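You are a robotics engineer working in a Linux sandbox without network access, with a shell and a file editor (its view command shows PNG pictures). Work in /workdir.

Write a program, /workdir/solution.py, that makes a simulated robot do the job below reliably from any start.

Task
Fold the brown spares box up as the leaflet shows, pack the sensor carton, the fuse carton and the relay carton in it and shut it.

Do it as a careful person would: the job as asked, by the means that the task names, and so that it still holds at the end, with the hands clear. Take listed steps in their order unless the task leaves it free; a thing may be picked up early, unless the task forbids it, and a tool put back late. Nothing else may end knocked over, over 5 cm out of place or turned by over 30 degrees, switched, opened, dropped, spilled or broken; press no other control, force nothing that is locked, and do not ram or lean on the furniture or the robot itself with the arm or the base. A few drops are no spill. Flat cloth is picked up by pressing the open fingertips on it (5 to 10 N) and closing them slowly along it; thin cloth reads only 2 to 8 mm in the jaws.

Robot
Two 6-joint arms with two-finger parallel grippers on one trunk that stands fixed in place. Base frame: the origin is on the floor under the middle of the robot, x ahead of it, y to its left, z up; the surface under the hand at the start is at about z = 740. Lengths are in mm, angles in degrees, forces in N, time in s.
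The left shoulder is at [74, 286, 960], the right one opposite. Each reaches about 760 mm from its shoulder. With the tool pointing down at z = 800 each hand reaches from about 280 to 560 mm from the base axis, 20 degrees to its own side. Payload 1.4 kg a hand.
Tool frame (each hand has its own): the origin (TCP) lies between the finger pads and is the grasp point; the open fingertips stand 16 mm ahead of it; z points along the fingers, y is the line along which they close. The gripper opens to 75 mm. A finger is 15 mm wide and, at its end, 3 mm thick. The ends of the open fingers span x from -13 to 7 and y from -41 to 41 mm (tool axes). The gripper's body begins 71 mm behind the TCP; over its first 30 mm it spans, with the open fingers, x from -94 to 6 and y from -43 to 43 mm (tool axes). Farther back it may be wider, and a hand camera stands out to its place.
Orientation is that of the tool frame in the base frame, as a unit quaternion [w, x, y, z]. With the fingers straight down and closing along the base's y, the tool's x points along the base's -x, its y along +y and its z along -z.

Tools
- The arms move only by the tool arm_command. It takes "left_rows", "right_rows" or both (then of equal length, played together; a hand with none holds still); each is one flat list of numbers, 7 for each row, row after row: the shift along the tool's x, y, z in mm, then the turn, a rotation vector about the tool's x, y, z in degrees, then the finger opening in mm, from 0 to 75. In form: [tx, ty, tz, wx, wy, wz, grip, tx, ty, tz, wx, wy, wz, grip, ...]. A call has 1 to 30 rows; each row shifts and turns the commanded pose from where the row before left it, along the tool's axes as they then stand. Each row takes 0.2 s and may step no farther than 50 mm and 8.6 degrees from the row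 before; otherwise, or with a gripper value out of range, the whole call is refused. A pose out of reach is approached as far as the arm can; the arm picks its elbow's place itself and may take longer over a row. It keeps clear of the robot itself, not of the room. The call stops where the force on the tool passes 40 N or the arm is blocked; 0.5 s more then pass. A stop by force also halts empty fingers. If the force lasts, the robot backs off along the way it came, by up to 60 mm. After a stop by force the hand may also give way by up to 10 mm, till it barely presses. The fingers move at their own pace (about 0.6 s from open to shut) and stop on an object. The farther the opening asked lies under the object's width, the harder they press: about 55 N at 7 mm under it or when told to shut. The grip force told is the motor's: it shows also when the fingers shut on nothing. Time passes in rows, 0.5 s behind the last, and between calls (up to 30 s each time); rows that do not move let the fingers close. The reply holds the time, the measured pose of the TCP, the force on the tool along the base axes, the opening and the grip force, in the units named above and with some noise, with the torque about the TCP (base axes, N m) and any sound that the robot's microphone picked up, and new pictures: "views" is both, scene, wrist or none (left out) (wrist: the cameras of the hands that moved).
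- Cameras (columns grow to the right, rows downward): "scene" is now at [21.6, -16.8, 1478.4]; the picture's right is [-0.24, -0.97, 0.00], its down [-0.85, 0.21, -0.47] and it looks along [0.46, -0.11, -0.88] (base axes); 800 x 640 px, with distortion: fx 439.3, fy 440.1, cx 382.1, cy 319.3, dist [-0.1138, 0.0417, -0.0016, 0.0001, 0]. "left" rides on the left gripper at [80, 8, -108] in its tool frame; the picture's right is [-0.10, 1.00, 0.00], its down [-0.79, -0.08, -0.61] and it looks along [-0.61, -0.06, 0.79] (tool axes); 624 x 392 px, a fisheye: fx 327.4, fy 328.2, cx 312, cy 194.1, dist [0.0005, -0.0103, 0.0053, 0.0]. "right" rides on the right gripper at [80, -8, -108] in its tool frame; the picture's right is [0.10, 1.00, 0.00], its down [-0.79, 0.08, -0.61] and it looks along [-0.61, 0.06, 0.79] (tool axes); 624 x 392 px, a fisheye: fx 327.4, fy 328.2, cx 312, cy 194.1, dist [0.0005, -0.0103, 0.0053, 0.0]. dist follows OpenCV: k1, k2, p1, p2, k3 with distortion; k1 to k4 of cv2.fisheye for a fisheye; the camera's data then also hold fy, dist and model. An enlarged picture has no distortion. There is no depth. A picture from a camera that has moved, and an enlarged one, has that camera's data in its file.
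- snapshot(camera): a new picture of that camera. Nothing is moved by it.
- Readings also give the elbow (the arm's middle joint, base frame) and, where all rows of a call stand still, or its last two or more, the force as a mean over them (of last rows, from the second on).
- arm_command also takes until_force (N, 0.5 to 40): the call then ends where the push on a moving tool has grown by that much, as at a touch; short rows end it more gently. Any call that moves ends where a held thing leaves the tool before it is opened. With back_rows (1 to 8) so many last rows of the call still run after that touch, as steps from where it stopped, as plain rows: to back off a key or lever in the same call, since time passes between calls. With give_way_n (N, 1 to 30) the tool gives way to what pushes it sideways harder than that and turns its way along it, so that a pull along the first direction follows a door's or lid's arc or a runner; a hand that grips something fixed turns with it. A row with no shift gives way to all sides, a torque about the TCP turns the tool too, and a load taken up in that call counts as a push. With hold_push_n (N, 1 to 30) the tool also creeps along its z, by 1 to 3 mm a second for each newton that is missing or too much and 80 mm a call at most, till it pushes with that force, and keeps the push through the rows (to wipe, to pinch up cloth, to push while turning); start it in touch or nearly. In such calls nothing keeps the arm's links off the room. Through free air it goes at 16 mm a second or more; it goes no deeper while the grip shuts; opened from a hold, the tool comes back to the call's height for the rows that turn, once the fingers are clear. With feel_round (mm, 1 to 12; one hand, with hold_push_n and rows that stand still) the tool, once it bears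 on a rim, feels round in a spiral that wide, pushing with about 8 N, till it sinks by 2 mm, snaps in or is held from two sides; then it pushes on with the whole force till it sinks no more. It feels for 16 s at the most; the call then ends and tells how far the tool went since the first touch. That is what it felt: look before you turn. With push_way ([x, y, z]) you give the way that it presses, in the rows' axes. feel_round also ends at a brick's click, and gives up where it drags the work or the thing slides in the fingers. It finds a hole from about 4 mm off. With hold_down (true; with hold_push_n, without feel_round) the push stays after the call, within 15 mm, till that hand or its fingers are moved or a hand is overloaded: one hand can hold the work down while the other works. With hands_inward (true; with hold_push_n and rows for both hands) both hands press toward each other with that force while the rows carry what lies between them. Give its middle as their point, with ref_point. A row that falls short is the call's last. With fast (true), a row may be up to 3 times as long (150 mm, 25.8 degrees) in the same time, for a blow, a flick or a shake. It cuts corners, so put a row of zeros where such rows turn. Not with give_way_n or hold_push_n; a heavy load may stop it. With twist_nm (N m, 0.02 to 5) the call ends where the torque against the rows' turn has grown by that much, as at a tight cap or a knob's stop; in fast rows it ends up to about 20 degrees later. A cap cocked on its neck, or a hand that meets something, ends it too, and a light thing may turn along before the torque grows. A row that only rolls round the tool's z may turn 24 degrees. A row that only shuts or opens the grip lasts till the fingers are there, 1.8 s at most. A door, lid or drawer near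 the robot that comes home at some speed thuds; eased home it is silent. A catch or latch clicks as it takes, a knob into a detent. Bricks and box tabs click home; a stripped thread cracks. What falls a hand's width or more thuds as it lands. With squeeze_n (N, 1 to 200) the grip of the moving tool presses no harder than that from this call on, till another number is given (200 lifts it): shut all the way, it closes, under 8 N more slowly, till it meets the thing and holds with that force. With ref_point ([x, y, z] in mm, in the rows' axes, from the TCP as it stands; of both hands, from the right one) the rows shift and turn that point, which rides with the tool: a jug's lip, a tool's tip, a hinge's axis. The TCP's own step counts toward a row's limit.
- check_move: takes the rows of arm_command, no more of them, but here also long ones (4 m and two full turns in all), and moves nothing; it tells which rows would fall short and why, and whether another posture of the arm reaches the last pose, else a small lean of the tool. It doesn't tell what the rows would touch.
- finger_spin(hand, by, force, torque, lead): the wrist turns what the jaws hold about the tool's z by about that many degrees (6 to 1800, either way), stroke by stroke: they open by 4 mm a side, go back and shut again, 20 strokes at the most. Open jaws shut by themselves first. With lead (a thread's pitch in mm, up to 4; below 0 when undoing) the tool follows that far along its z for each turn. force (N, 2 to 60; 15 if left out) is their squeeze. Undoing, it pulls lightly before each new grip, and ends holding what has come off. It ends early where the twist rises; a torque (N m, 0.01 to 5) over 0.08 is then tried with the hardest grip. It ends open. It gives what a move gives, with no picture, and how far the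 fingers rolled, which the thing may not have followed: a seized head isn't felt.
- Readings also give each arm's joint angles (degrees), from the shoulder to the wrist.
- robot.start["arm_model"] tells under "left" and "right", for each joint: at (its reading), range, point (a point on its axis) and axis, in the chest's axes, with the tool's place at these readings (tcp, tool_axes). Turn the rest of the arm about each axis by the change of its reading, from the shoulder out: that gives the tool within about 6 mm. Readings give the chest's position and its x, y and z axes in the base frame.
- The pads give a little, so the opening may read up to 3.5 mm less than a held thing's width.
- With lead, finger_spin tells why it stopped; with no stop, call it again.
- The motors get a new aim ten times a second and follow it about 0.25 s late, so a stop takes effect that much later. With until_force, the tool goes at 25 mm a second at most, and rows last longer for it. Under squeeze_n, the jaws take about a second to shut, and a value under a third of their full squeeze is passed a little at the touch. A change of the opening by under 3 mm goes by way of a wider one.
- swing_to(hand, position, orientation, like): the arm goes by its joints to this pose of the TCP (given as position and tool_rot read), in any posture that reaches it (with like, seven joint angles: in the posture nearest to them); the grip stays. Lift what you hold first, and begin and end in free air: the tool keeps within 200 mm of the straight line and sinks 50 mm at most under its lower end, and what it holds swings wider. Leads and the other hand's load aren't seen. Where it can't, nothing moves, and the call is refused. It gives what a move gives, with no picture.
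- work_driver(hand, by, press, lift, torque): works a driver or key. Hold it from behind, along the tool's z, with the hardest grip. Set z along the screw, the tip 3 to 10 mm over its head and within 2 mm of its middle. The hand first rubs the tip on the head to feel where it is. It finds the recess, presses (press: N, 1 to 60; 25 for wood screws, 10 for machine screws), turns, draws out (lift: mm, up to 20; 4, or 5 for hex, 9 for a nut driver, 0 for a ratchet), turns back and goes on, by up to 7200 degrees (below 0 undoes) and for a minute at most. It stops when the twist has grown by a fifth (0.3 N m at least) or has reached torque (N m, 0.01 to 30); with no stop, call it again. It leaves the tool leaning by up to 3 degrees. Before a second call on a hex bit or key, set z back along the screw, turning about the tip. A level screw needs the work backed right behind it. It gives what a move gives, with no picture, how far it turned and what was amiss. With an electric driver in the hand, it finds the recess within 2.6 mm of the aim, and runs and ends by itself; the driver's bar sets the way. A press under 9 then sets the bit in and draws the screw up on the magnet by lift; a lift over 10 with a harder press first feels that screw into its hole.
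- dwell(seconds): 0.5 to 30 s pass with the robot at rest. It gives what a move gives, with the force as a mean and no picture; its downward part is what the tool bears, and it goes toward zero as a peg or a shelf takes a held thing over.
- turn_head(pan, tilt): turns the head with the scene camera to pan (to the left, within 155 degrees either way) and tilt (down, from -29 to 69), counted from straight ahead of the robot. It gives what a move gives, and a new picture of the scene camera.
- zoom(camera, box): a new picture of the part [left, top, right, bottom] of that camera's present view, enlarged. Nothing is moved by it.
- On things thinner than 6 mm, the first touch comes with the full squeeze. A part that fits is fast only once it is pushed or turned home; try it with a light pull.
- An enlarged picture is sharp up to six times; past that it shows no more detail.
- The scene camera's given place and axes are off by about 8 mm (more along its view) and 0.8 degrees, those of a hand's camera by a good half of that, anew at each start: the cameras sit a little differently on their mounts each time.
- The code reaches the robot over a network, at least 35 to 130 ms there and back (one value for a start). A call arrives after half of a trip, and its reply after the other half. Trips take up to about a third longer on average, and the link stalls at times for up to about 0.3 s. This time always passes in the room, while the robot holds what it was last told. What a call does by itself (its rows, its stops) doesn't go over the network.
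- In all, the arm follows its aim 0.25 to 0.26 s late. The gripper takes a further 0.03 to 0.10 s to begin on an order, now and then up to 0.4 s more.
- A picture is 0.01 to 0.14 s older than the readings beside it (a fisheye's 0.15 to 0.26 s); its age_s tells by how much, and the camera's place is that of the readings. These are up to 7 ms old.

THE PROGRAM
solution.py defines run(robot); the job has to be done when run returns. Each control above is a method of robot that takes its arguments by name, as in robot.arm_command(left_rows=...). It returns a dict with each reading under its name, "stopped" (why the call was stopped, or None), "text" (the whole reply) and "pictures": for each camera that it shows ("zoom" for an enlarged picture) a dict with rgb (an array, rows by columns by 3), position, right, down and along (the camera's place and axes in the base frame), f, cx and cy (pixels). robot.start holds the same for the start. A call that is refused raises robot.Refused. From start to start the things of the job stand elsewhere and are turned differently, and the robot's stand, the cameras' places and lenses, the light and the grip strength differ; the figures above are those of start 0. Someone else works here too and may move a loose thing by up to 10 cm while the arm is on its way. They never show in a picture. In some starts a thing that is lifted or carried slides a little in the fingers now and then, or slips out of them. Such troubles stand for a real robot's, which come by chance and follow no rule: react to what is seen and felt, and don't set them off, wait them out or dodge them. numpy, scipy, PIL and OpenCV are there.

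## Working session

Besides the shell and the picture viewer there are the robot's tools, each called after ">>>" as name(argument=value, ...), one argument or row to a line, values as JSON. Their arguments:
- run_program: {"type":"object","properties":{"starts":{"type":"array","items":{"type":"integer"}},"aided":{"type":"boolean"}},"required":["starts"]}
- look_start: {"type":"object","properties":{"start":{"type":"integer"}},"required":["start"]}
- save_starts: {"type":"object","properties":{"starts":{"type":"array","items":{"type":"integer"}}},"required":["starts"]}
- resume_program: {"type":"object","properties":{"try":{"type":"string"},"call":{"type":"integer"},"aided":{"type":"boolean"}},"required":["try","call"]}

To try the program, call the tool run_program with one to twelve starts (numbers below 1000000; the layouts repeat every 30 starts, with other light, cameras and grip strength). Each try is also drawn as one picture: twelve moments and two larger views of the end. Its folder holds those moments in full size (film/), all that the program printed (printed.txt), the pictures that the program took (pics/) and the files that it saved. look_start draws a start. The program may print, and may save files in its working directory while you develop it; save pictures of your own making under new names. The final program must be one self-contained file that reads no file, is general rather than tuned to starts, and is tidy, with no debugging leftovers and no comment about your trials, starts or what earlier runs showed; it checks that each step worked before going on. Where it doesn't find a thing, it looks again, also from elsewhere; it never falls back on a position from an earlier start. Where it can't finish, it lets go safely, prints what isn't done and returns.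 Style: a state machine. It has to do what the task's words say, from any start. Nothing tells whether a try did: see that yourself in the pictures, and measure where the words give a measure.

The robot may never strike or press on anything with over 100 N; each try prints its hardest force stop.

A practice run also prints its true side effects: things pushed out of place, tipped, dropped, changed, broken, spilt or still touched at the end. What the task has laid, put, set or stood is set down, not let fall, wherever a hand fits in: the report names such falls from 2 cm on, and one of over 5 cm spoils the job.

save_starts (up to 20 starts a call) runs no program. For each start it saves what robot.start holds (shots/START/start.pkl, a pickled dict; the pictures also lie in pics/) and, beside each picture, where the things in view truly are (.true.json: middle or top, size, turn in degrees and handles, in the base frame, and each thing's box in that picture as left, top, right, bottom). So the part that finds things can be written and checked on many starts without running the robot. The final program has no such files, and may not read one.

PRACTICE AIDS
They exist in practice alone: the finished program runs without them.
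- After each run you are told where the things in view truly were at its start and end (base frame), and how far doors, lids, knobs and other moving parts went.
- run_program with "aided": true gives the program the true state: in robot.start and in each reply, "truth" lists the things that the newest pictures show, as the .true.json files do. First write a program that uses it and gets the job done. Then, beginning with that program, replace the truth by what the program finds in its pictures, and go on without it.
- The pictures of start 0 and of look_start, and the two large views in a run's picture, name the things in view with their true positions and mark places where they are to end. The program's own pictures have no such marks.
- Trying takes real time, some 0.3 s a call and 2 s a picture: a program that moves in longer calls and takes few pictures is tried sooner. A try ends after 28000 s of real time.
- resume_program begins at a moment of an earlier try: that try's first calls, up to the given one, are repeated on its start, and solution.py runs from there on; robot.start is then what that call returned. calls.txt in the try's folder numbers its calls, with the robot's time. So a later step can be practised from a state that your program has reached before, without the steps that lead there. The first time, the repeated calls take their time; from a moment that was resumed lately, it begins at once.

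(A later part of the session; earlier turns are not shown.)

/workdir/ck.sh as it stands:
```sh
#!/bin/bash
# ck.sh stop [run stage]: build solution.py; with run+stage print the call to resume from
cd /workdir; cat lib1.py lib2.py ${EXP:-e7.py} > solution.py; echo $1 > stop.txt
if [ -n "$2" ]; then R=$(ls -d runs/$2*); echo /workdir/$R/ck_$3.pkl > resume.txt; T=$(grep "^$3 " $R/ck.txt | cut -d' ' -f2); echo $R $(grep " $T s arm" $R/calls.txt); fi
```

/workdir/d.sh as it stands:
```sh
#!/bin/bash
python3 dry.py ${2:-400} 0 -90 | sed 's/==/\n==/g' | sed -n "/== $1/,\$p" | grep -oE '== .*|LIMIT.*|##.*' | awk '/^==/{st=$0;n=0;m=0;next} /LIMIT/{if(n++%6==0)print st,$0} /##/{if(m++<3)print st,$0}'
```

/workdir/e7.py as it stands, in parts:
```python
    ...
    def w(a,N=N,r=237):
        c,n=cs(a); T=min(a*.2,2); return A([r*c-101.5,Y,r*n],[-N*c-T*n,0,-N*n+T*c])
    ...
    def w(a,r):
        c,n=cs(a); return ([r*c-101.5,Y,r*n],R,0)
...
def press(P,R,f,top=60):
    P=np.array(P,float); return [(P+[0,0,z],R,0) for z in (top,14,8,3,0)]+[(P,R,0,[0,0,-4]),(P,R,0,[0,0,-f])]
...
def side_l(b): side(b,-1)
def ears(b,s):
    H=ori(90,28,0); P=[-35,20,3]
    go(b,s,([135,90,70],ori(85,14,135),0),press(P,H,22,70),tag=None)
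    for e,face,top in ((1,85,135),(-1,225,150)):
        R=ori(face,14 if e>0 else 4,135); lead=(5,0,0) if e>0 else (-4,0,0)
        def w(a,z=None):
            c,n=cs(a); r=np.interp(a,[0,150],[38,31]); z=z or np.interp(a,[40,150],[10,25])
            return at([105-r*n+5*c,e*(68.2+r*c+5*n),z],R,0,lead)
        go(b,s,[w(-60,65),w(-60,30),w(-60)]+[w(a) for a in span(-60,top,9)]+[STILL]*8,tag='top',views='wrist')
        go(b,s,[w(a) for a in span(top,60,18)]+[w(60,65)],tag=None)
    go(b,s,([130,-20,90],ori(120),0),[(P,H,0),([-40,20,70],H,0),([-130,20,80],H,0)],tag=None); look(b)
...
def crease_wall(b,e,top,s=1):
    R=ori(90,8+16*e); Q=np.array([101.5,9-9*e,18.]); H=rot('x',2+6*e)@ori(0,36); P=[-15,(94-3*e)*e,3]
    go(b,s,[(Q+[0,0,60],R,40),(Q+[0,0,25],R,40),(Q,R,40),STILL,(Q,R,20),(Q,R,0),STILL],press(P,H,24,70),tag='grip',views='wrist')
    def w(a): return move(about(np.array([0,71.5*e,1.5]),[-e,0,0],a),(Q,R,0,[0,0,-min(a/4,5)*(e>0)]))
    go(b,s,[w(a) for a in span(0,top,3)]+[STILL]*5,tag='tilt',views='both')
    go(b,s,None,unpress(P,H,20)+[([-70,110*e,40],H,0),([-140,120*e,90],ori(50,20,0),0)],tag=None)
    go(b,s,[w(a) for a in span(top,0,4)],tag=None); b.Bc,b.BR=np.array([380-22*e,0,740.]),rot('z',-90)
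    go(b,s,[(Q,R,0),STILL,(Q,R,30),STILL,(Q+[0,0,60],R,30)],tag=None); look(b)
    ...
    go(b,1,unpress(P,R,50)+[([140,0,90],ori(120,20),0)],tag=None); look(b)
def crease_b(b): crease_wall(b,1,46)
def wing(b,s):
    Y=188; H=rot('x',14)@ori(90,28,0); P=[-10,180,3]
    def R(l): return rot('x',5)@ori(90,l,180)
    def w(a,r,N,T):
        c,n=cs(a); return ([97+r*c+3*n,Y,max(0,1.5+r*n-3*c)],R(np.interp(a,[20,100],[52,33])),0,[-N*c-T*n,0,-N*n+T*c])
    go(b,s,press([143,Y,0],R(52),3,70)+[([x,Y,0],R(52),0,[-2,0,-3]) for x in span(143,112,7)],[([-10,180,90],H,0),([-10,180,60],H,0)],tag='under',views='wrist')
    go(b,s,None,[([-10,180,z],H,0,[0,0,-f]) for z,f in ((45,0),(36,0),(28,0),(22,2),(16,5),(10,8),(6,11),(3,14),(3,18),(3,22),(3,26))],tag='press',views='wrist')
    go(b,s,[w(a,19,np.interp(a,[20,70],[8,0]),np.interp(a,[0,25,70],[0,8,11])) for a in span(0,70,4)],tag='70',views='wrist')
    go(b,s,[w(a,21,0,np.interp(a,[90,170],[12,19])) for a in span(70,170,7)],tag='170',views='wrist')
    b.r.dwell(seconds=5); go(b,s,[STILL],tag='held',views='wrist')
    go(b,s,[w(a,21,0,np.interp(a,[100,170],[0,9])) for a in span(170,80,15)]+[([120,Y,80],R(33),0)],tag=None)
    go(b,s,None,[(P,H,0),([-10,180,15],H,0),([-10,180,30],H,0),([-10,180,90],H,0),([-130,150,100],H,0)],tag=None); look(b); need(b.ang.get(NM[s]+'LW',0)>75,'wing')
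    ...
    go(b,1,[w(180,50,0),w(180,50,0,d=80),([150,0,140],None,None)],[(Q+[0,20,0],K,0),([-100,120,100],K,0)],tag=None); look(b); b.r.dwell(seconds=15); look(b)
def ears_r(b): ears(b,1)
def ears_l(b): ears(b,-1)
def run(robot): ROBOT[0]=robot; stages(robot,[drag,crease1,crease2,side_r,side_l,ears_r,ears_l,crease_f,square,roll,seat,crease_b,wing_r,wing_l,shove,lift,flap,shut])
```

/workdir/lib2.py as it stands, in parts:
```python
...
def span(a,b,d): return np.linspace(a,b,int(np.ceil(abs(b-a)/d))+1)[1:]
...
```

>>> resume_program(
  try="053_start9",
  call=100,
  aided=true,
)

```text
start 9: the program ran to its end; ended at 305 s after 8 calls; force stops 1, the hardest at 40 N; side effects: none; picture: runs/055_start9/film.png
truly, at the start (base frame, mm): brown spares box middle [382.0, -9.0, 741.0], turned -100.0 degrees; sensor carton middle [440.0, 360.0, 752.0], turned -113.0 degrees; brown spares box inside top [383.0, -9.0, 743.0], turned -100.0 degrees; fuse carton middle [457.0, -315.0, 750.0], turned -175.0 degrees; relay carton middle [311.0, -227.0, 753.0], turned 16.0 degrees; brown spares box left front ear middle [312.0, 126.0, 741.0], turned to 0.0 degrees (shut 90.0, open 0.0); brown spares box front wall middle [292.0, 7.0, 741.0], turned to -0.0 degrees (shut 90.0, open 0.0); brown spares box left side middle [403.0, 110.0, 741.0], turned to 0.0 degrees (shut 90.0, open 0.0); brown spares box wall top middle [270.0, 11.0, 741.0], turned to -0.0 degrees (shut 90.0, open 0.0); brown spares box inner wall middle [249.0, 15.0, 741.0], turned to -0.0 degrees (shut 90.0, open 0.0); brown spares box left back ear middle [491.0, 94.0, 741.0], turned to 0.0 degrees (shut 90.0, open 0.0); brown spares box back wall middle [471.0, -24.0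, 741.0], turned to -0.0 degrees (shut 90.0, open 0.0); brown spares box right front ear middle [271.0, -111.0, 741.0], turned to 0.0 degrees (shut 90.0, open 0.0); brown spares box right side middle [361.0, -127.0, 741.0], turned to 0.0 degrees (shut 90.0, open 0.0); brown spares box right back ear middle [449.0, -143.0, 741.0], turned to 0.0 degrees (shut 90.0, open 0.0); brown spares box left lid wing middle [577.0, 70.0, 741.0], turned to 0.0 degrees (shut 90.0, open 0.0)
truly, at the end (base frame, mm): brown spares box middle [344.0, 3.0, 741.0], turned -89.0 degrees; sensor carton middle [440.0, 360.0, 752.0], turned -113.0 degrees; brown spares box inside top [345.0, 3.0, 743.0], turned -89.0 degrees; fuse carton middle [457.0, -315.0, 750.0], turned -175.0 degrees; relay carton middle [311.0, -227.0, 753.0], turned 16.0 degrees; brown spares box right lid wing middle [523.0, -106.0, 757.0], turned to 1.2 degrees (shut 90.0, open 0.0); brown spares box lid middle [519.0, 5.0, 756.0], turned to -0.8 degrees (shut 90.0, open 0.0); brown spares box lid flap middle [599.0, 6.0, 767.0], turned to 0.1 degrees (shut 90.0, open 0.0); brown spares box left lid wing middle [520.0, 116.0, 757.0], turned to 1.2 degrees (shut 90.0, open 0.0); brown spares box back wall middle [434.0, 4.0, 744.0], turned to 8.5 degrees (shut 90.0, open 0.0); brown spares box right back ear middle [419.0, -77.0, 760.0], turned to 74.6 degrees (shut 90.0, open 0.0); brown spares box left back ear middle [417.0, 85.0, 761.0], turned to 72.9 degrees (shut 90.0, open 0.0); brown spares box right side middle [345.0, -99.0, 761.0], turned to 90.2 degrees (shut 90.0, open 0.0); brown spares box left side middle [342.0, 105.0, 761.0], turned to 87.9 degrees (shut 90.0, open 0.0); brown spares box wall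 top middle [275.0, 2.0, 780.0], turned to 79.2 degrees (shut 90.0, open 0.0); brown spares box front wall middle [272.0, 2.0, 761.0], turned to 89.3 degrees (shut 90.0, open 0.0)
truly, parts that move: brown spares box left front ear turns from 90 (shut) to 0 (open) degrees: 0 at the start, 0 to 89.5 on the way, 89.5 at the end; brown spares box front wall turns from 90 (shut) to 0 (open) degrees: -0 at the start, -0 to 89.4 on the way, 89.3 at the end; brown spares box left side turns from 90 (shut) to 0 (open) degrees: 0 at the start, 0 to 90.1 on the way, 87.9 at the end; brown spares box wall top turns from 90 (shut) to 0 (open) degrees: -0 at the start, -0 to 87.7 on the way, 79.2 at the end; brown spares box inner wall turns from 90 (shut) to 0 (open) degrees: -0 at the start, -0 to 103 on the way, 99.5 at the end; brown spares box left back ear turns from 90 (shut) to 0 (open) degrees: 0 at the start, 0 to 78.4 on the way, 72.9 at the end; brown spares box back wall turns from 90 (shut) to 0 (open) degrees: -0 at the start, -0.3 to 26.5 on the way, 8.5 at the end; brown spares box right front ear turns from 90 (shut) to 0 (open) degrees: 0 at the start, 0 to 89.8 on the way, 89.5 at the end
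       FW=89 IW=91 LBE=73 LFE=90 LLW=1 LS=90 RBE=74 RFE=90 RS=91 WT=88 box [355, -5, 742] -94 tilt 0
== crease_b
99 grip   t284.1 l tip [-12.7  86.7   1.1] err [ 2.3 -4.3 -1.9] F [-5.  -1.6 27.2] g 0.0
99 grip   t284.1 r tip [105.9  -1.5  19.2] err [ 4.4 -1.5  1.2] F [0.9 1.3 3. ] g 2.1
       FW=89 IW=91 LBE=73 LLW=1 LS=90 RBE=74 RLW=1 RS=90 WT=88 box [358, -7, 741] -95 tilt 0
100 tilt   t289.0 r tip [106.3  25.7  73.5] err [ 4.8 -8.   9.1] F [  6.4 -10.2   4.3] g 2.3
       BW=26 FW=89 IW=99 L=10 LBE=77 LLW=1 LS=87 RBE=78 RFE=90 RS=88 WT=80 box [373, -9, 789] -94 tilt 36
       BW=8 FW=89 IW=100 LBE=73 LLW=1 LS=88 RBE=75 RFE=90 RS=90 WT=79 box [346, -3, 741] -91 tilt 0
== wing_r
   ! stopped in row 23 (right hand): the force on the tool passed its limit at 40 N (the readings are from after the stop); the commanded pose is now the measured one
106 stop   t305.4 l tip [ -8.7 180.9  62.5] err [0. 0. 0.] F [-0.7 -0.3  0.3] g 0.0
106 stop   t305.4 r tip [120.9 193.3   6.4] err [0. 0. 0.] F [-0.1 -2.6  0.2] g 0.0
       BW=8 FW=89 LBE=73 LLW=1 LS=88 RBE=75 RLW=1 RS=90 WT=79 box [344, 3, 741] -89 tilt 0
FAILED stop
```

```bash
cd /workdir && head -c -2900 runs/055_start9/printed.txt | cut -c1-130
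```

```text
(no output)
```

```bash
cd /workdir
python3 - <<'E'
s=open('e7.py').read()
s=s.replace("def ears(b,s):","def ears(b,s,which=((1,85,150),(-1,225,150)),a0=-60):").replace("in ((1,85,135),(-1,225,150)):","in which:").replace("[w(-60,65),w(-60,30),w(-60)]+[w(a) for a in span(-60,top,9)]","[w(a0,65),w(a0,30),w(a0)]+[w(a) for a in span(a0,top,9)]")
s=s.replace("def ears_r(b)","def again(b): ears(b,1,((1,85,156),),30); ears(b,-1,((1,85,156),),30)\ndef ears_r(b)").replace("seat,crease_b","seat,again,crease_b").replace("crease_wall(b,1,46)","crease_wall(b,1,38)")
s=s.replace("press([143,Y,0],R(52),3,70)+[([x,Y,0],R(52),0,[-2,0,-3]) for x in span(143,112,7)]","[([150,Y,70],R(52),0),([150,Y,20],R(52),0)]+[([x,Y,9],R(52),0) for x in span(150,112,8)]+[([111,Y,z],R(52),0) for z in (6,3,0)]+[([111,Y,0],R(52),0,[-2,0,-3])]")
open('e7.py','w').write(s)
E
./ck.sh none 053 seat; ./d.sh seat
```

```text
runs/053_start9 100 278.2 s arm_command
== seat ## t260.2 hands 130 table 78 xmin 178
== seat ## t263.4 hands 130 table 78 xmin 178
== flap LIMIT right [ 17.2  61.8  20.   89.8  38.2 -68.1]
== flap LIMIT right [ 20.7  68.   13.8  89.8  37.9 -63.6]
== shut ## t443.2 hands 133 table 46 xmin 174
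== shut ## t449.2 hands 95 table 29 xmin 174
== shut ## t451.4 hands 76 table 44 xmin 177
```

>>> resume_program(
  try="053_start9",
  call=100,
  aided=true,
)

```text
start 9: the program ran to its end; ended at 362 s after 27 calls; force stops 0; side effects: none; picture: runs/056_start9/film.png
truly, at the start (base frame, mm): brown spares box middle [382.0, -9.0, 741.0], turned -100.0 degrees; sensor carton middle [440.0, 360.0, 752.0], turned -113.0 degrees; brown spares box inside top [383.0, -9.0, 743.0], turned -100.0 degrees; fuse carton middle [457.0, -315.0, 750.0], turned -175.0 degrees; relay carton middle [311.0, -227.0, 753.0], turned 16.0 degrees; brown spares box left front ear middle [312.0, 126.0, 741.0], turned to 0.0 degrees (shut 90.0, open 0.0); brown spares box front wall middle [292.0, 7.0, 741.0], turned to -0.0 degrees (shut 90.0, open 0.0); brown spares box left side middle [403.0, 110.0, 741.0], turned to 0.0 degrees (shut 90.0, open 0.0); brown spares box wall top middle [270.0, 11.0, 741.0], turned to -0.0 degrees (shut 90.0, open 0.0); brown spares box inner wall middle [249.0, 15.0, 741.0], turned to -0.0 degrees (shut 90.0, open 0.0); brown spares box left back ear middle [491.0, 94.0, 741.0], turned to 0.0 degrees (shut 90.0, open 0.0); brown spares box back wall middle [471.0, -24.0, 741.0], turned to -0.0 degrees (shut 90.0, open 0.0); brown spares box right front ear middle [271.0, -111.0, 741.0], turned to 0.0 degrees (shut 90.0, open 0.0); brown spares box right side middle [361.0, -127.0, 741.0], turned to 0.0 degrees (shut 90.0, open 0.0); brown spares box right back ear middle [449.0, -143.0, 741.0], turned to 0.0 degrees (shut 90.0, open 0.0); brown spares box left lid wing middle [577.0, 70.0, 741.0], turned to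 0.0 degrees (shut 90.0, open 0.0)
truly, at the end (base frame, mm): brown spares box middle [360.0, 0.0, 741.0], turned -92.0 degrees; sensor carton middle [440.0, 360.0, 752.0], turned -113.0 degrees; brown spares box inside top [361.0, 0.0, 743.0], turned -92.0 degrees; fuse carton middle [457.0, -315.0, 750.0], turned -175.0 degrees; relay carton middle [311.0, -227.0, 753.0], turned 16.0 degrees; brown spares box right lid wing middle [530.0, -113.0, 775.0], turned to 39.5 degrees (shut 90.0, open 0.0); brown spares box left lid wing middle [539.0, 106.0, 767.0], turned to 1.5 degrees (shut 90.0, open 0.0); brown spares box left back ear middle [430.0, 78.0, 760.0], turned to 92.0 degrees (shut 90.0, open 0.0); brown spares box right back ear middle [427.0, -81.0, 760.0], turned to 85.3 degrees (shut 90.0, open 0.0); brown spares box lid middle [533.0, -5.0, 766.0], turned to -0.3 degrees (shut 90.0, open 0.0); brown spares box lid flap middle [612.0, -8.0, 785.0], turned to 0.2 degrees (shut 90.0, open 0.0); brown spares box left side middle [363.0, 102.0, 761.0], turned to 90.3 degrees (shut 90.0, open 0.0); brown spares box back wall middle [450.0, -3.0, 746.0], turned to 13.8 degrees (shut 90.0, open 0.0); brown spares box right side middle [356.0, -101.0, 761.0], turned to 90.7 degrees (shut 90.0, open 0.0); brown spares box wall top middle [291.0, 3.0, 780.0], turned to 87.6 degrees (shut 90.0, open 0.0); brown spares box inner wall middle [295.0, 2.0, 761.0], turned to 91.3 degrees (shut 90.0, open 0.0)
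truly, parts that move: brown spares box left front ear turns from 90 (shut) to 0 (open) degrees: 0 at the start, 0 to 89.5 on the way, 89.5 at the end; brown spares box front wall turns from 90 (shut) to 0 (open) degrees: -0 at the start, -0 to 89.4 on the way, 89.2 at the end; brown spares box left side turns from 90 (shut) to 0 (open) degrees: 0 at the start, 0 to 90.4 on the way, 90.3 at the end; brown spares box wall top turns from 90 (shut) to 0 (open) degrees: -0 at the start, -0 to 87.7 on the way, 87.6 at the end; brown spares box inner wall turns from 90 (shut) to 0 (open) degrees: -0 at the start, -0 to 103 on the way, 91.3 at the end; brown spares box left back ear turns from 90 (shut) to 0 (open) degrees: 0 at the start, 0 to 168.7 on the way, 92 at the end; brown spares box back wall turns from 90 (shut) to 0 (open) degrees: -0 at the start, -0.3 to 37.5 on the way, 13.8 at the end; brown spares box right front ear turns from 90 (shut) to 0 (open) degrees: 0 at the start, 0 to 89.5 on the way, 89.5 at the end
       FW=89 IW=91 LBE=73 LFE=90 LLW=1 LS=90 RBE=74 RFE=90 RS=91 WT=88 box [355, -5, 742] -94 tilt 0
== again
100 top    t288.3 r tip [86.3 52.  28. ] err [-2.   5.2  2.2] F [-3.2  4.1 -1.6] g 0.0
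       FW=89 IW=91 LBE=72 LFE=90 LS=90 RBE=154 RFE=90 RLW=1 RS=91 WT=88 box [355, -5, 741] -94 tilt 0
       FW=89 IW=91 LBE=72 LLW=1 LS=90 RBE=86 RLW=1 RS=91 WT=88 box [355, -5, 742] -94 tilt 0
105 top    t305.3 l tip [-83.6  56.6  26.8] err [4.8 9.7 1. ] F [ 3.2  6.4 -1.6] g 0.0
       FW=89 IW=91 LBE=169 LFE=90 LLW=1 LS=90 RBE=86 RS=91 WT=88 box [355, -5, 741] -94 tilt 0
       FW=89 IW=91 LBE=92 LLW=1 LS=90 RBE=86 RLW=1 RS=91 WT=88 box [355, -5, 741] -94 tilt 0
== crease_b
110 grip   t318.0 l tip [-12.4  86.8   1.9] err [ 2.6 -4.2 -1.1] F [-3.7 -2.8 27.7] g 0.0
110 grip   t318.0 r tip [106.1  -4.5  16.6] err [ 4.6 -4.5 -1.4] F [1.1 2.5 2.1] g 2.0
       FW=89 IW=91 LBE=92 LLW=1 LS=90 RBE=86 RLW=1 RS=89 WT=88 box [359, -7, 741] -95 tilt 0
111 tilt   t322.3 r tip [106.1  22.3  65.3] err [ 4.6 -3.   6.8] F [ 3.5 -7.   5.7] g 2.0
       BW=38 FW=89 IW=91 LBE=92 LLW=1 LS=90 RBE=86 RLW=1 RS=91 WT=88 box [373, -8, 785] -95 tilt 37
       BW=14 FW=89 IW=91 LBE=92 LLW=1 LS=90 RBE=85 RLW=1 RS=91 WT=88 box [362, -1, 741] -93 tilt 0
== wing_r
117 under  t337.7 l tip [ -7.4 180.8  61.1] err [2.6 0.8 1.1] F [-1.2  1.3  1.6] g 0.0
117 under  t337.7 r tip [109.  187.7   1. ] err [-2.  -0.3  1. ] F [ 2.1 -7.   4.4] g 0.0
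       BW=14 FW=89 LBE=92 LLW=1 LS=90 RBE=85 RLW=1 RS=91 WT=88 box [362, 0, 741] -92 tilt 0
118 press  t340.6 l tip [-10.1 172.9  -2.3] err [-0.1 -7.1 -5.3] F [-3.6  0.2 26.7] g 0.0
       BW=14 FW=89 LBE=92 LLW=2 LS=90 RBE=85 RLW=27 RS=91 WT=88 box [362, 0, 759] -92 tilt 14
119 70     t344.9 r tip [ 98.  187.3  14.6] err [-8.3 -0.7 -3.8] F [ 6.1 -0.4 -5.6] g 0.0
       BW=14 FW=89 LBE=92 LLW=2 LS=90 RBE=85 RLW=61 RS=91 WT=88 box [362, 0, 759] -92 tilt 14
120 170    t348.6 r tip [ 93.  182.   -1.7] err [16.2 -6.  -9.8] F [10.  -6.7 17.8] g 0.0
       BW=14 FW=89 LBE=92 LLW=2 LS=90 RBE=85 RLW=71 RS=91 WT=88 box [362, 0, 759] -92 tilt 14
121 held   t355.0 r tip [ 93.2 182.2  -1.9] err [ 16.3  -5.8 -10. ] F [ 8.9 -6.8 17.9] g 0.0
       BW=14 IW=91 LBE=92 LLW=2 LS=90 RBE=85 RLW=40 RS=91 WT=88 box [360, 0, 741] -92 tilt 0
FAILED wing
```

```bash
cd /workdir && head -c -2900 runs/056_start9/printed.txt | cut -c1-130
```

```text
(no output)
```

```bash
cd /workdir && ls && cat ck.sh d.sh m.sh
```

```text
cam.py
ck.sh
d.sh
dry.py
e1.py
e2.py
e3.py
e4.py
e5.py
e6.py
e7.py
e8.py
geo.py
kin.py
kin2.py
lib0.py
lib1.py
lib2.py
m.sh
mont.py
pics
rect.py
resume.txt
runs
shots
solution.py
start0
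stop.txt
summ.py
t.py
#!/bin/bash
# ck.sh stop [run stage]: build solution.py; with run+stage print the call to resume from
cd /workdir; cat lib1.py lib2.py ${EXP:-e7.py} > solution.py; echo $1 > stop.txt
if [ -n "$2" ]; then R=$(ls -d runs/$2*); echo /workdir/$R/ck_$3.pkl > resume.txt; T=$(grep "^$3 " $R/ck.txt | cut -d' ' -f2); echo $R $(grep " $T s arm" $R/calls.txt); fi
#!/bin/bash
python3 dry.py ${2:-400} 0 -90 | sed 's/==/\n==/g' | sed -n "/== $1/,\$p" | grep -oE '== .*|LIMIT.*|##.*' | awk '/^==/{st=$0;n=0;m=0;next} /LIMIT/{if(n++%6==0)print st,$0} /##/{if(m++<3)print st,$0}'
#!/bin/bash
# m.sh cols width first count [pattern] : montage of last run's pictures
R=${RUN:-$(ls -d runs/* | tail -1)}; python3 mont.py a $1 $2 $(ls $R/pics/*${5}*.png | grep -v /000_ | tail -n +$3 | head -$4)
```

```bash
cd /workdir && cat lib1.py lib2.py
```

```text
import numpy as np, json, pickle, time, cv2
from scipy.spatial.transform import Rotation as Rot
np.set_printoptions(precision=1,suppress=True,linewidth=200)
def quat(R):
    x,y,z,w=Rot.from_matrix(R).as_quat(); return [w,x,y,z]
def mat(q): return Rot.from_quat([q[1],q[2],q[3],q[0]]).as_matrix()
def rot(ax,a): return Rot.from_euler(ax,a,degrees=True).as_matrix()
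def rotvec(R): return Rot.from_matrix(R).as_rotvec(degrees=True)
D=np.diag([-1.,1,-1])
def down(yaw=0): return rot('z',yaw)@D
SH={'left':np.array([60.,300,960]),'right':np.array([60.,-300,960])}
def fk(h,q):
    """q: base yaw (about +z), three pitches, wrist swing, roll; degrees"""
    R=rot('z',q[0]); p=SH[h]+R@[20,0,0]
    R=R@rot('y',q[1]); p=p+R@[0,0,264]
    R=R@rot('y',q[2]-90); p=p+R@[245,0,60]
    R=R@rot('y',q[3]); p=p+R@[74,0,0]
    R=R@rot('z',q[4])@rot('x',q[5])@rot('y',90)
    return p+R@[44,0,166.3],R
def ik(h,p,R):
    w=p-R@[44,0,166.3]-SH[h]
    q0=np.degrees(np.arctan2(w[1],w[0]))
    pitch,q4,q5=Rot.from_matrix(rot('z',-q0)@R@rot('y',-90)).as_euler('YZX',degrees=True)
    if pitch<-90: pitch+=360
    r=np.hypot(w[0],w[1])-20-74*np.cos(np.radians(pitch)); z=w[2]+74*np.sin(np.radians(pitch))
    a,b,d=264,np.hypot(245,60),np.hypot(r,z)
    q1=np.degrees(np.arctan2(r,z)-np.arccos(np.clip((a*a+d*d-b*b)/(2*a*d),-1,1)))
    q2=180+np.degrees(np.arctan2(60,245)-np.arccos(np.clip((a*a+b*b-d*d)/(2*a*b),-1,1)))
    return np.array([q0,q1,q2,pitch+90-q1-q2,q4,q5])
BAND={'left':np.array([.45,1.0,.85,.9,.85,.85]),'right':np.array([.33,1.0,.85,.9,.85,.85])}
BIAS={'left':np.array([-.08,.14,.15,.08,.1,0]),'right':np.array([.05,.3,-.12,.33,0,0])}
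KP=np.array([85,85,90,25,22,10])
LO=np.array([-148,-88,2,-88,-88,-118]);HI=np.array([148,118,175,88,88,118])
def jac(h,q,ahead=0):
    p,R=fk(h,q); J=np.zeros((6,6))
    for j in range(6):
        p1,R1=fk(h,q+np.eye(6)[j]*.01); J[:3,j]=(p1-p+ahead*(R1-R)[:,2])/1000/np.radians(.01); J[3:,j]=rotvec(R1@R.T)/.01
    return J
class Bot:
    def __init__(s,robot):
        s.r=robot; s.last=robot.start; s.p={}; s.R={}; s.g={}; s.cp={}; s.cR={}; s.dir={}; s.log=[]; s.F={}; s.n=0
        for h in SH: s.sync(h); s.g[h]=s.last[h+'_grip_width'] if s.last[h+'_gripper_force']<5 else 0
        s.cam=robot.start['pictures'].get('scene'); s.Bc=np.array([0,0,0.]); s.BR=np.eye(3); s.ang={}
        if s.last.get('truth'): s.truth(s.last); s.frame()
    def sync(s,h):
        s.cp[h]=s.p[h]=s.pos(h); s.cR[h]=s.R[h]=s.rot(h); s.dir[h]=np.zeros(6); s.F[h]=np.zeros(3)
    def pos(s,h): return np.array(s.last[h+'_position'])
    def rot(s,h): return mat(s.last[h+'_tool_rot'])
    def tip(s,h): return s.pos(h)+16*s.rot(h)[:,2]
    def ctip(s,h): return s.p[h]+16*s.R[h][:,2]
    def inb(s,p): return s.BR.T@(p-s.Bc)
    def go(s,left=None,right=None,step=25,turn=6,tag='',free=True,**kw):
        """way points (tip,R,grip) for each hand, box frame"""
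        W={h:w for h,w in (('left',left),('right',right)) if w is not None}
        W={h:([w] if isinstance(w,tuple) else w) for h,w in W.items()}
        rows={h:[] for h in W}
        qp={h:ik(h,s.p[h],s.R[h]) for h in W}
        for i in range(max(len(w) for w in W.values())):
            n=1; T={}
            for h,w in W.items():
                t,R,g,*F=w[min(i,len(w)-1)]; F=s.BR@F[0] if F else (s.F[h] if t is None else np.zeros(3))
                R=s.R[h] if R is None else s.BR@R; g=s.g[h] if g is None else g
                t=s.ctip(h) if t is None else s.B(*t)
                rv=rotvec(s.R[h].T@R)
                n=max(n,int(np.ceil(np.linalg.norm(t-s.ctip(h))/step)),int(np.ceil(np.linalg.norm(rv)/turn)))
                T[h]=(s.ctip(h),t,s.R[h].copy(),rv,s.g[h],g,s.F[h],F); n=max(n,int(np.ceil(np.linalg.norm(F-s.F[h])/8)))
            for k in range(1,n+1):
                C={}
                for h,(t0,t,R0,rv,g0,g,F0,F) in T.items():
                    R=R0@Rot.from_rotvec(rv*k/n,degrees=True).as_matrix(); p=t0+(t-t0)*k/n-16*R[:,2]
                    q=ik(h,p,R); dq=q-qp[h]; qp[h]=q
                    if (q<LO).any() or (q>HI).any(): print('   LIMIT',h,q)
                    s.dir[h]=np.clip(s.dir[h]+dq/.12,-1,1)
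                    s.F[h]=F0+(F-F0)*k/n; e=np.degrees(jac(h,q,16)[:3].T@s.F[h]/KP) if s.F[h].any() else 0
                    C[h]=fk(h,q+e+BAND[h]*s.dir[h]-BIAS[h]); s.p[h]=p; s.R[h]=R; s.g[h]=g0+(g-g0)*k/n
                m=max(max(int(np.linalg.norm(C[h][0]-s.cp[h])/49.5),int(np.linalg.norm(rotvec(s.cR[h].T@C[h][1]))/8.5)) for h in C)+1
                for h,(p,R) in C.items():
                    rv=rotvec(s.cR[h].T@R)/m; d=(p-s.cp[h])/m
                    for _ in range(m):
                        rows[h].append([*(s.cR[h].T@d),*rv,min(75,max(0,s.g[h]))]); s.cp[h]=s.cp[h]+d; s.cR[h]=s.cR[h]@Rot.from_rotvec(rv,degrees=True).as_matrix()
        N=len(next(iter(rows.values())))
        for a in range(0,N,30):
            k=dict(kw)
            if a+30<N: k.pop('views',None)
            s.last=s.r.arm_command(**{h+'_rows':[float(x) for r in rows[h][a:a+30] for x in r] for h in rows},**k); s.n+=1
            s.extra()
            if s.last['stopped']:
                for h in rows: s.sync(h)
                s.show('stop',rows); raise RuntimeError('stop')
        s.log.append({h:(ik(h,s.cp[h],s.cR[h]),ik(h,s.pos(h),s.rot(h)),s.dir[h].copy(),tag,s.last[h+'_force']+s.last[h+'_torque']) for h in rows})
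        s.show(tag,rows)
        return s.last
    def extra(s):
        for l in s.last['text'].split('\n'):
            if not l.startswith(('t:','left_','right_','chest','head','stops so','left joints','right joints')): print('   !',l[:300])
    def show(s,tag,hs=('left','right')):
        if tag is None: return
        for h in hs:
            print(f"{s.n} {tag:6s} t{s.last['t']} {h[0]} tip",s.inb(s.tip(h)),'err',s.BR.T@(s.tip(h)-s.ctip(h)),'F',s.BR.T@np.array(s.last[h+'_force']),'g',s.last[h+'_grip_width'])
        if s.last.get('truth') and s.last.get('pictures'): s.truth(s.last)
    def truth(s,r):
        o=[]
        for t in r['truth']:
            n=t['name'].replace('brown spares box','').strip()
            if n=='': s.box=t; o.append(f"box {t['centre']} {t['yaw']} tilt {t['tilt']}")
            elif 'now' in t: k=''.join(w[0] for w in n.split()).upper(); s.ang[k]=t['now']; o+=[k+f"={t['now']:.0f}"]*(abs(t['now'])>1)
        o=' '.join(sorted(o)).replace('.0','')
        if o!=getattr(s,'lo',''): print('      ',o)
        s.lo=o
    def frame(s):
        s.Bc=np.array([*s.box['centre'][:2],740.]); s.BR=rot('z',s.box['yaw'])
    def B(s,x,y,z): return s.Bc+s.BR@np.array([x,y,z],float)
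    def zoom(s,P=(0,0,0),half=90):
        c=s.cam; d=s.B(*P)-c['position']; x=d@c['right']/(d@c['along']); y=d@c['down']/(d@c['along']); r2=x*x+y*y; k=1+c['dist'][0]*r2+c['dist'][1]*r2*r2
        u=c['cx']+c['f']*x*k; v=c['cy']+c['fy']*y*k
        r=s.r.zoom(camera='scene',box=[int(max(0,u-half*1.25)),int(max(0,v-half)),int(min(800,u+half*1.25)),int(min(640,v+half))]); s.n+=1
        if r.get('truth'): s.truth(r)
        return r
def ori(face,lean=0,toward=None):
    """box frame; face: heading of the tool's -x (90 = away from robot); the tip leans by lean toward heading 'toward'"""
    toward=face if toward is None else toward
    return rot('z',toward)@rot('y',-lean)@rot('z',face-toward)@D
STILL=(None,None,None)
def at(P,R,g,loc,F=None):
    """way point that puts the tool point loc (from the middle of the tips) at P"""
    t=np.array(P,float)-R@np.array(loc,float)
    return (t,R,g) if F is None else (t,R,g,F)
def tilt(face,ax,ay):
    """tip leans by ay toward +y, then by ax toward +x, all before the turn from face 180"""
    return rot('z',face-180)@rot('y',-ax)@rot('x',ay)@ori(180)
def project(c,P):
    d=np.asarray(P,float)-c['position']; X,Y,Z=d@c['right'],d@c['down'],d@c['along']
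    m=c.get('model'); k=c.get('dist')
    if m=='fisheye':
        r=np.hypot(X,Y)+1e-9; t=np.arctan2(r,Z); t2=t*t; s=t*(1+t2*(k[0]+t2*(k[1]+t2*(k[2]+t2*k[3]))))/r; x,y=X*s,Y*s
    else:
        x,y=X/Z,Y/Z
        if m:
            r2=x*x+y*y; s=1+r2*(k[0]+r2*(k[1]+r2*k[4])); x,y=x*s+2*k[2]*x*y+k[3]*(r2+2*x*x),y*s+k[2]*(r2+2*y*y)+2*k[3]*x*y
    return np.stack([c['cx']+c['f']*x,c['cy']+c.get('fy',c['f'])*y],-1)
def tipzoom(b,h,y,half=32):
    s=1 if h=='left' else -1
    c=dict(position=np.array([80,8*s,-108]),right=np.array([-.1*s,1,0]),down=np.array([-.79,-.08*s,-.61]),along=np.array([-.61,-.06*s,.79]),f=327,cx=312,cy=194,model='fisheye',dist=[0,0,0,0])
    u,v=project(c,[5,y,14]); r=b.r.zoom(camera=h,box=[int(u-half*1.6),int(v-half),int(u+half*1.6),int(v+half)]); b.n+=1
    if r.get('truth'): b.truth(r)
def mirror(pts): return [(-x,y) for x,y in pts[::-1]]
def sym(pts): return pts+mirror(pts)
PANELS={'F':(None,(0,0),0,sym([(101.5,-71.5),(101.5,71.5)])),
 'FW':('F',(0,-71.5),270,sym([(102.5,-109.7),(102.5,-71.5)])),
 'WT':('FW',(0,-109.7),270,sym([(98.5,-116.4),(98.5,-109.7)])),
 'IW':('WT',(0,-116.4),270,sym([(96,-152.5),(98.5,-116.4)])),
 'BW':('F',(0,71.5),90,sym([(101,71.5),(101,109.8)])),
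 'L':('BW',(0,109.8),90,sym([(97,109.8),(97,242.7)])),
 'LF':('L',(0,242.7),90,sym([(91.5,242.7),(80,273)]))}
for _n,_s in (('R',1),('L',-1)):
    _m=(lambda p:p) if _s>0 else mirror
    PANELS[_n+'S']=('F',(101.5*_s,0),90-90*_s,_m([(101.5,-68.2),(139.8,-68.2),(139.8,68.2),(101.5,68.2)]))
    PANELS[_n+'FE']=(_n+'S',(0,-68.2),270,_m([(104.5,-116.5),(128.5,-116.5),(138.5,-96.5),(138.5,-68.2),(104.5,-68.2)]))
    PANELS[_n+'BE']=(_n+'S',(0,68.2),90,_m([(104.5,68.2),(138.5,68.2),(138.5,94),(128.5,114),(104.5,114)]))
    PANELS[_n+'LW']=('L',(97*_s,0),90-90*_s,_m([(97,116),(108,120),(119,132),(127,148),(127,224),(97,236)]))
def head(a): return np.array([np.cos(np.radians(a)),np.sin(np.radians(a)),0])
def about(p,axis,a):
    T=np.eye(4); T[:3,:3]=Rot.from_rotvec(np.array(axis,float)*a,degrees=True).as_matrix(); T[:3,3]=p-T[:3,:3]@p; return T
def shift(*p):
    T=np.eye(4); T[:3,3]=p; return T
def panel(n,ang):
    par,piv,out,_=PANELS[n]
    return np.eye(4) if par is None else panel(par,ang)@about(np.array([*piv,1.5]),head(out-90),ang.get(n,0))
def pinch(T,x,y,heading,up,g=0,F=None,back=0):
    """tips at (x,y) of a panel, tool z along heading in its plane, tool y along up*normal"""
    z=head(heading); yy=np.array([0,0,up*1.]); R=T[:3,:3]@np.stack([np.cross(yy,z),yy,z],1)
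    t=(T@[x,y,1.5,1])[:3]-back*R[:,2]
    return (t,R,g) if F is None else (t,R,g,F)
def span(a,b,d): return np.linspace(a,b,int(np.ceil(abs(b-a)/d))+1)[1:]
HAND={1:'right',-1:'left'}; NM={1:'R',-1:'L'}
def mir(s,w):
    """a way point of the right hand, mirrored for the left when s<0"""
    if isinstance(w,list): return [mir(s,x) for x in w]
    if s>0: return w
    M=np.diag([-1.,1,1]); t,R,g,*F=w
    return (None if t is None else M@t,None if R is None else M@R@np.diag([1.,-1,1]),g,*[M@f for f in F])
def go(b,s,a=None,o=None,**kw):
    return b.go(**{HAND[k*s]:mir(s,w) for k,w in ((1,a),(-1,o)) if w is not None},**kw)
def stages(robot,L):
    b=Bot(robot); i0=0; stop=open('/workdir/stop.txt').read().split()
    if robot.start.get('t',1)>0:
        f=open('/workdir/resume.txt').read().strip(); b.__dict__.update(pickle.load(open(f,'rb'))); i0=[s.__name__ for s in L].index(f.split('ck_')[1][:-4])+1
    for st in L[i0:]:
        print('==',st.__name__)
        try: st(b)
        except RuntimeError as e: print('FAILED',e); return
        b.go(left=[STILL],tag=None)
        pickle.dump({k:v for k,v in b.__dict__.items() if k not in('r','last','log')},open(f'ck_{st.__name__}.pkl','wb')); open('ck.txt','a').write(f"{st.__name__} {b.last['t']}\n")
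        if st.__name__ in stop: break
```

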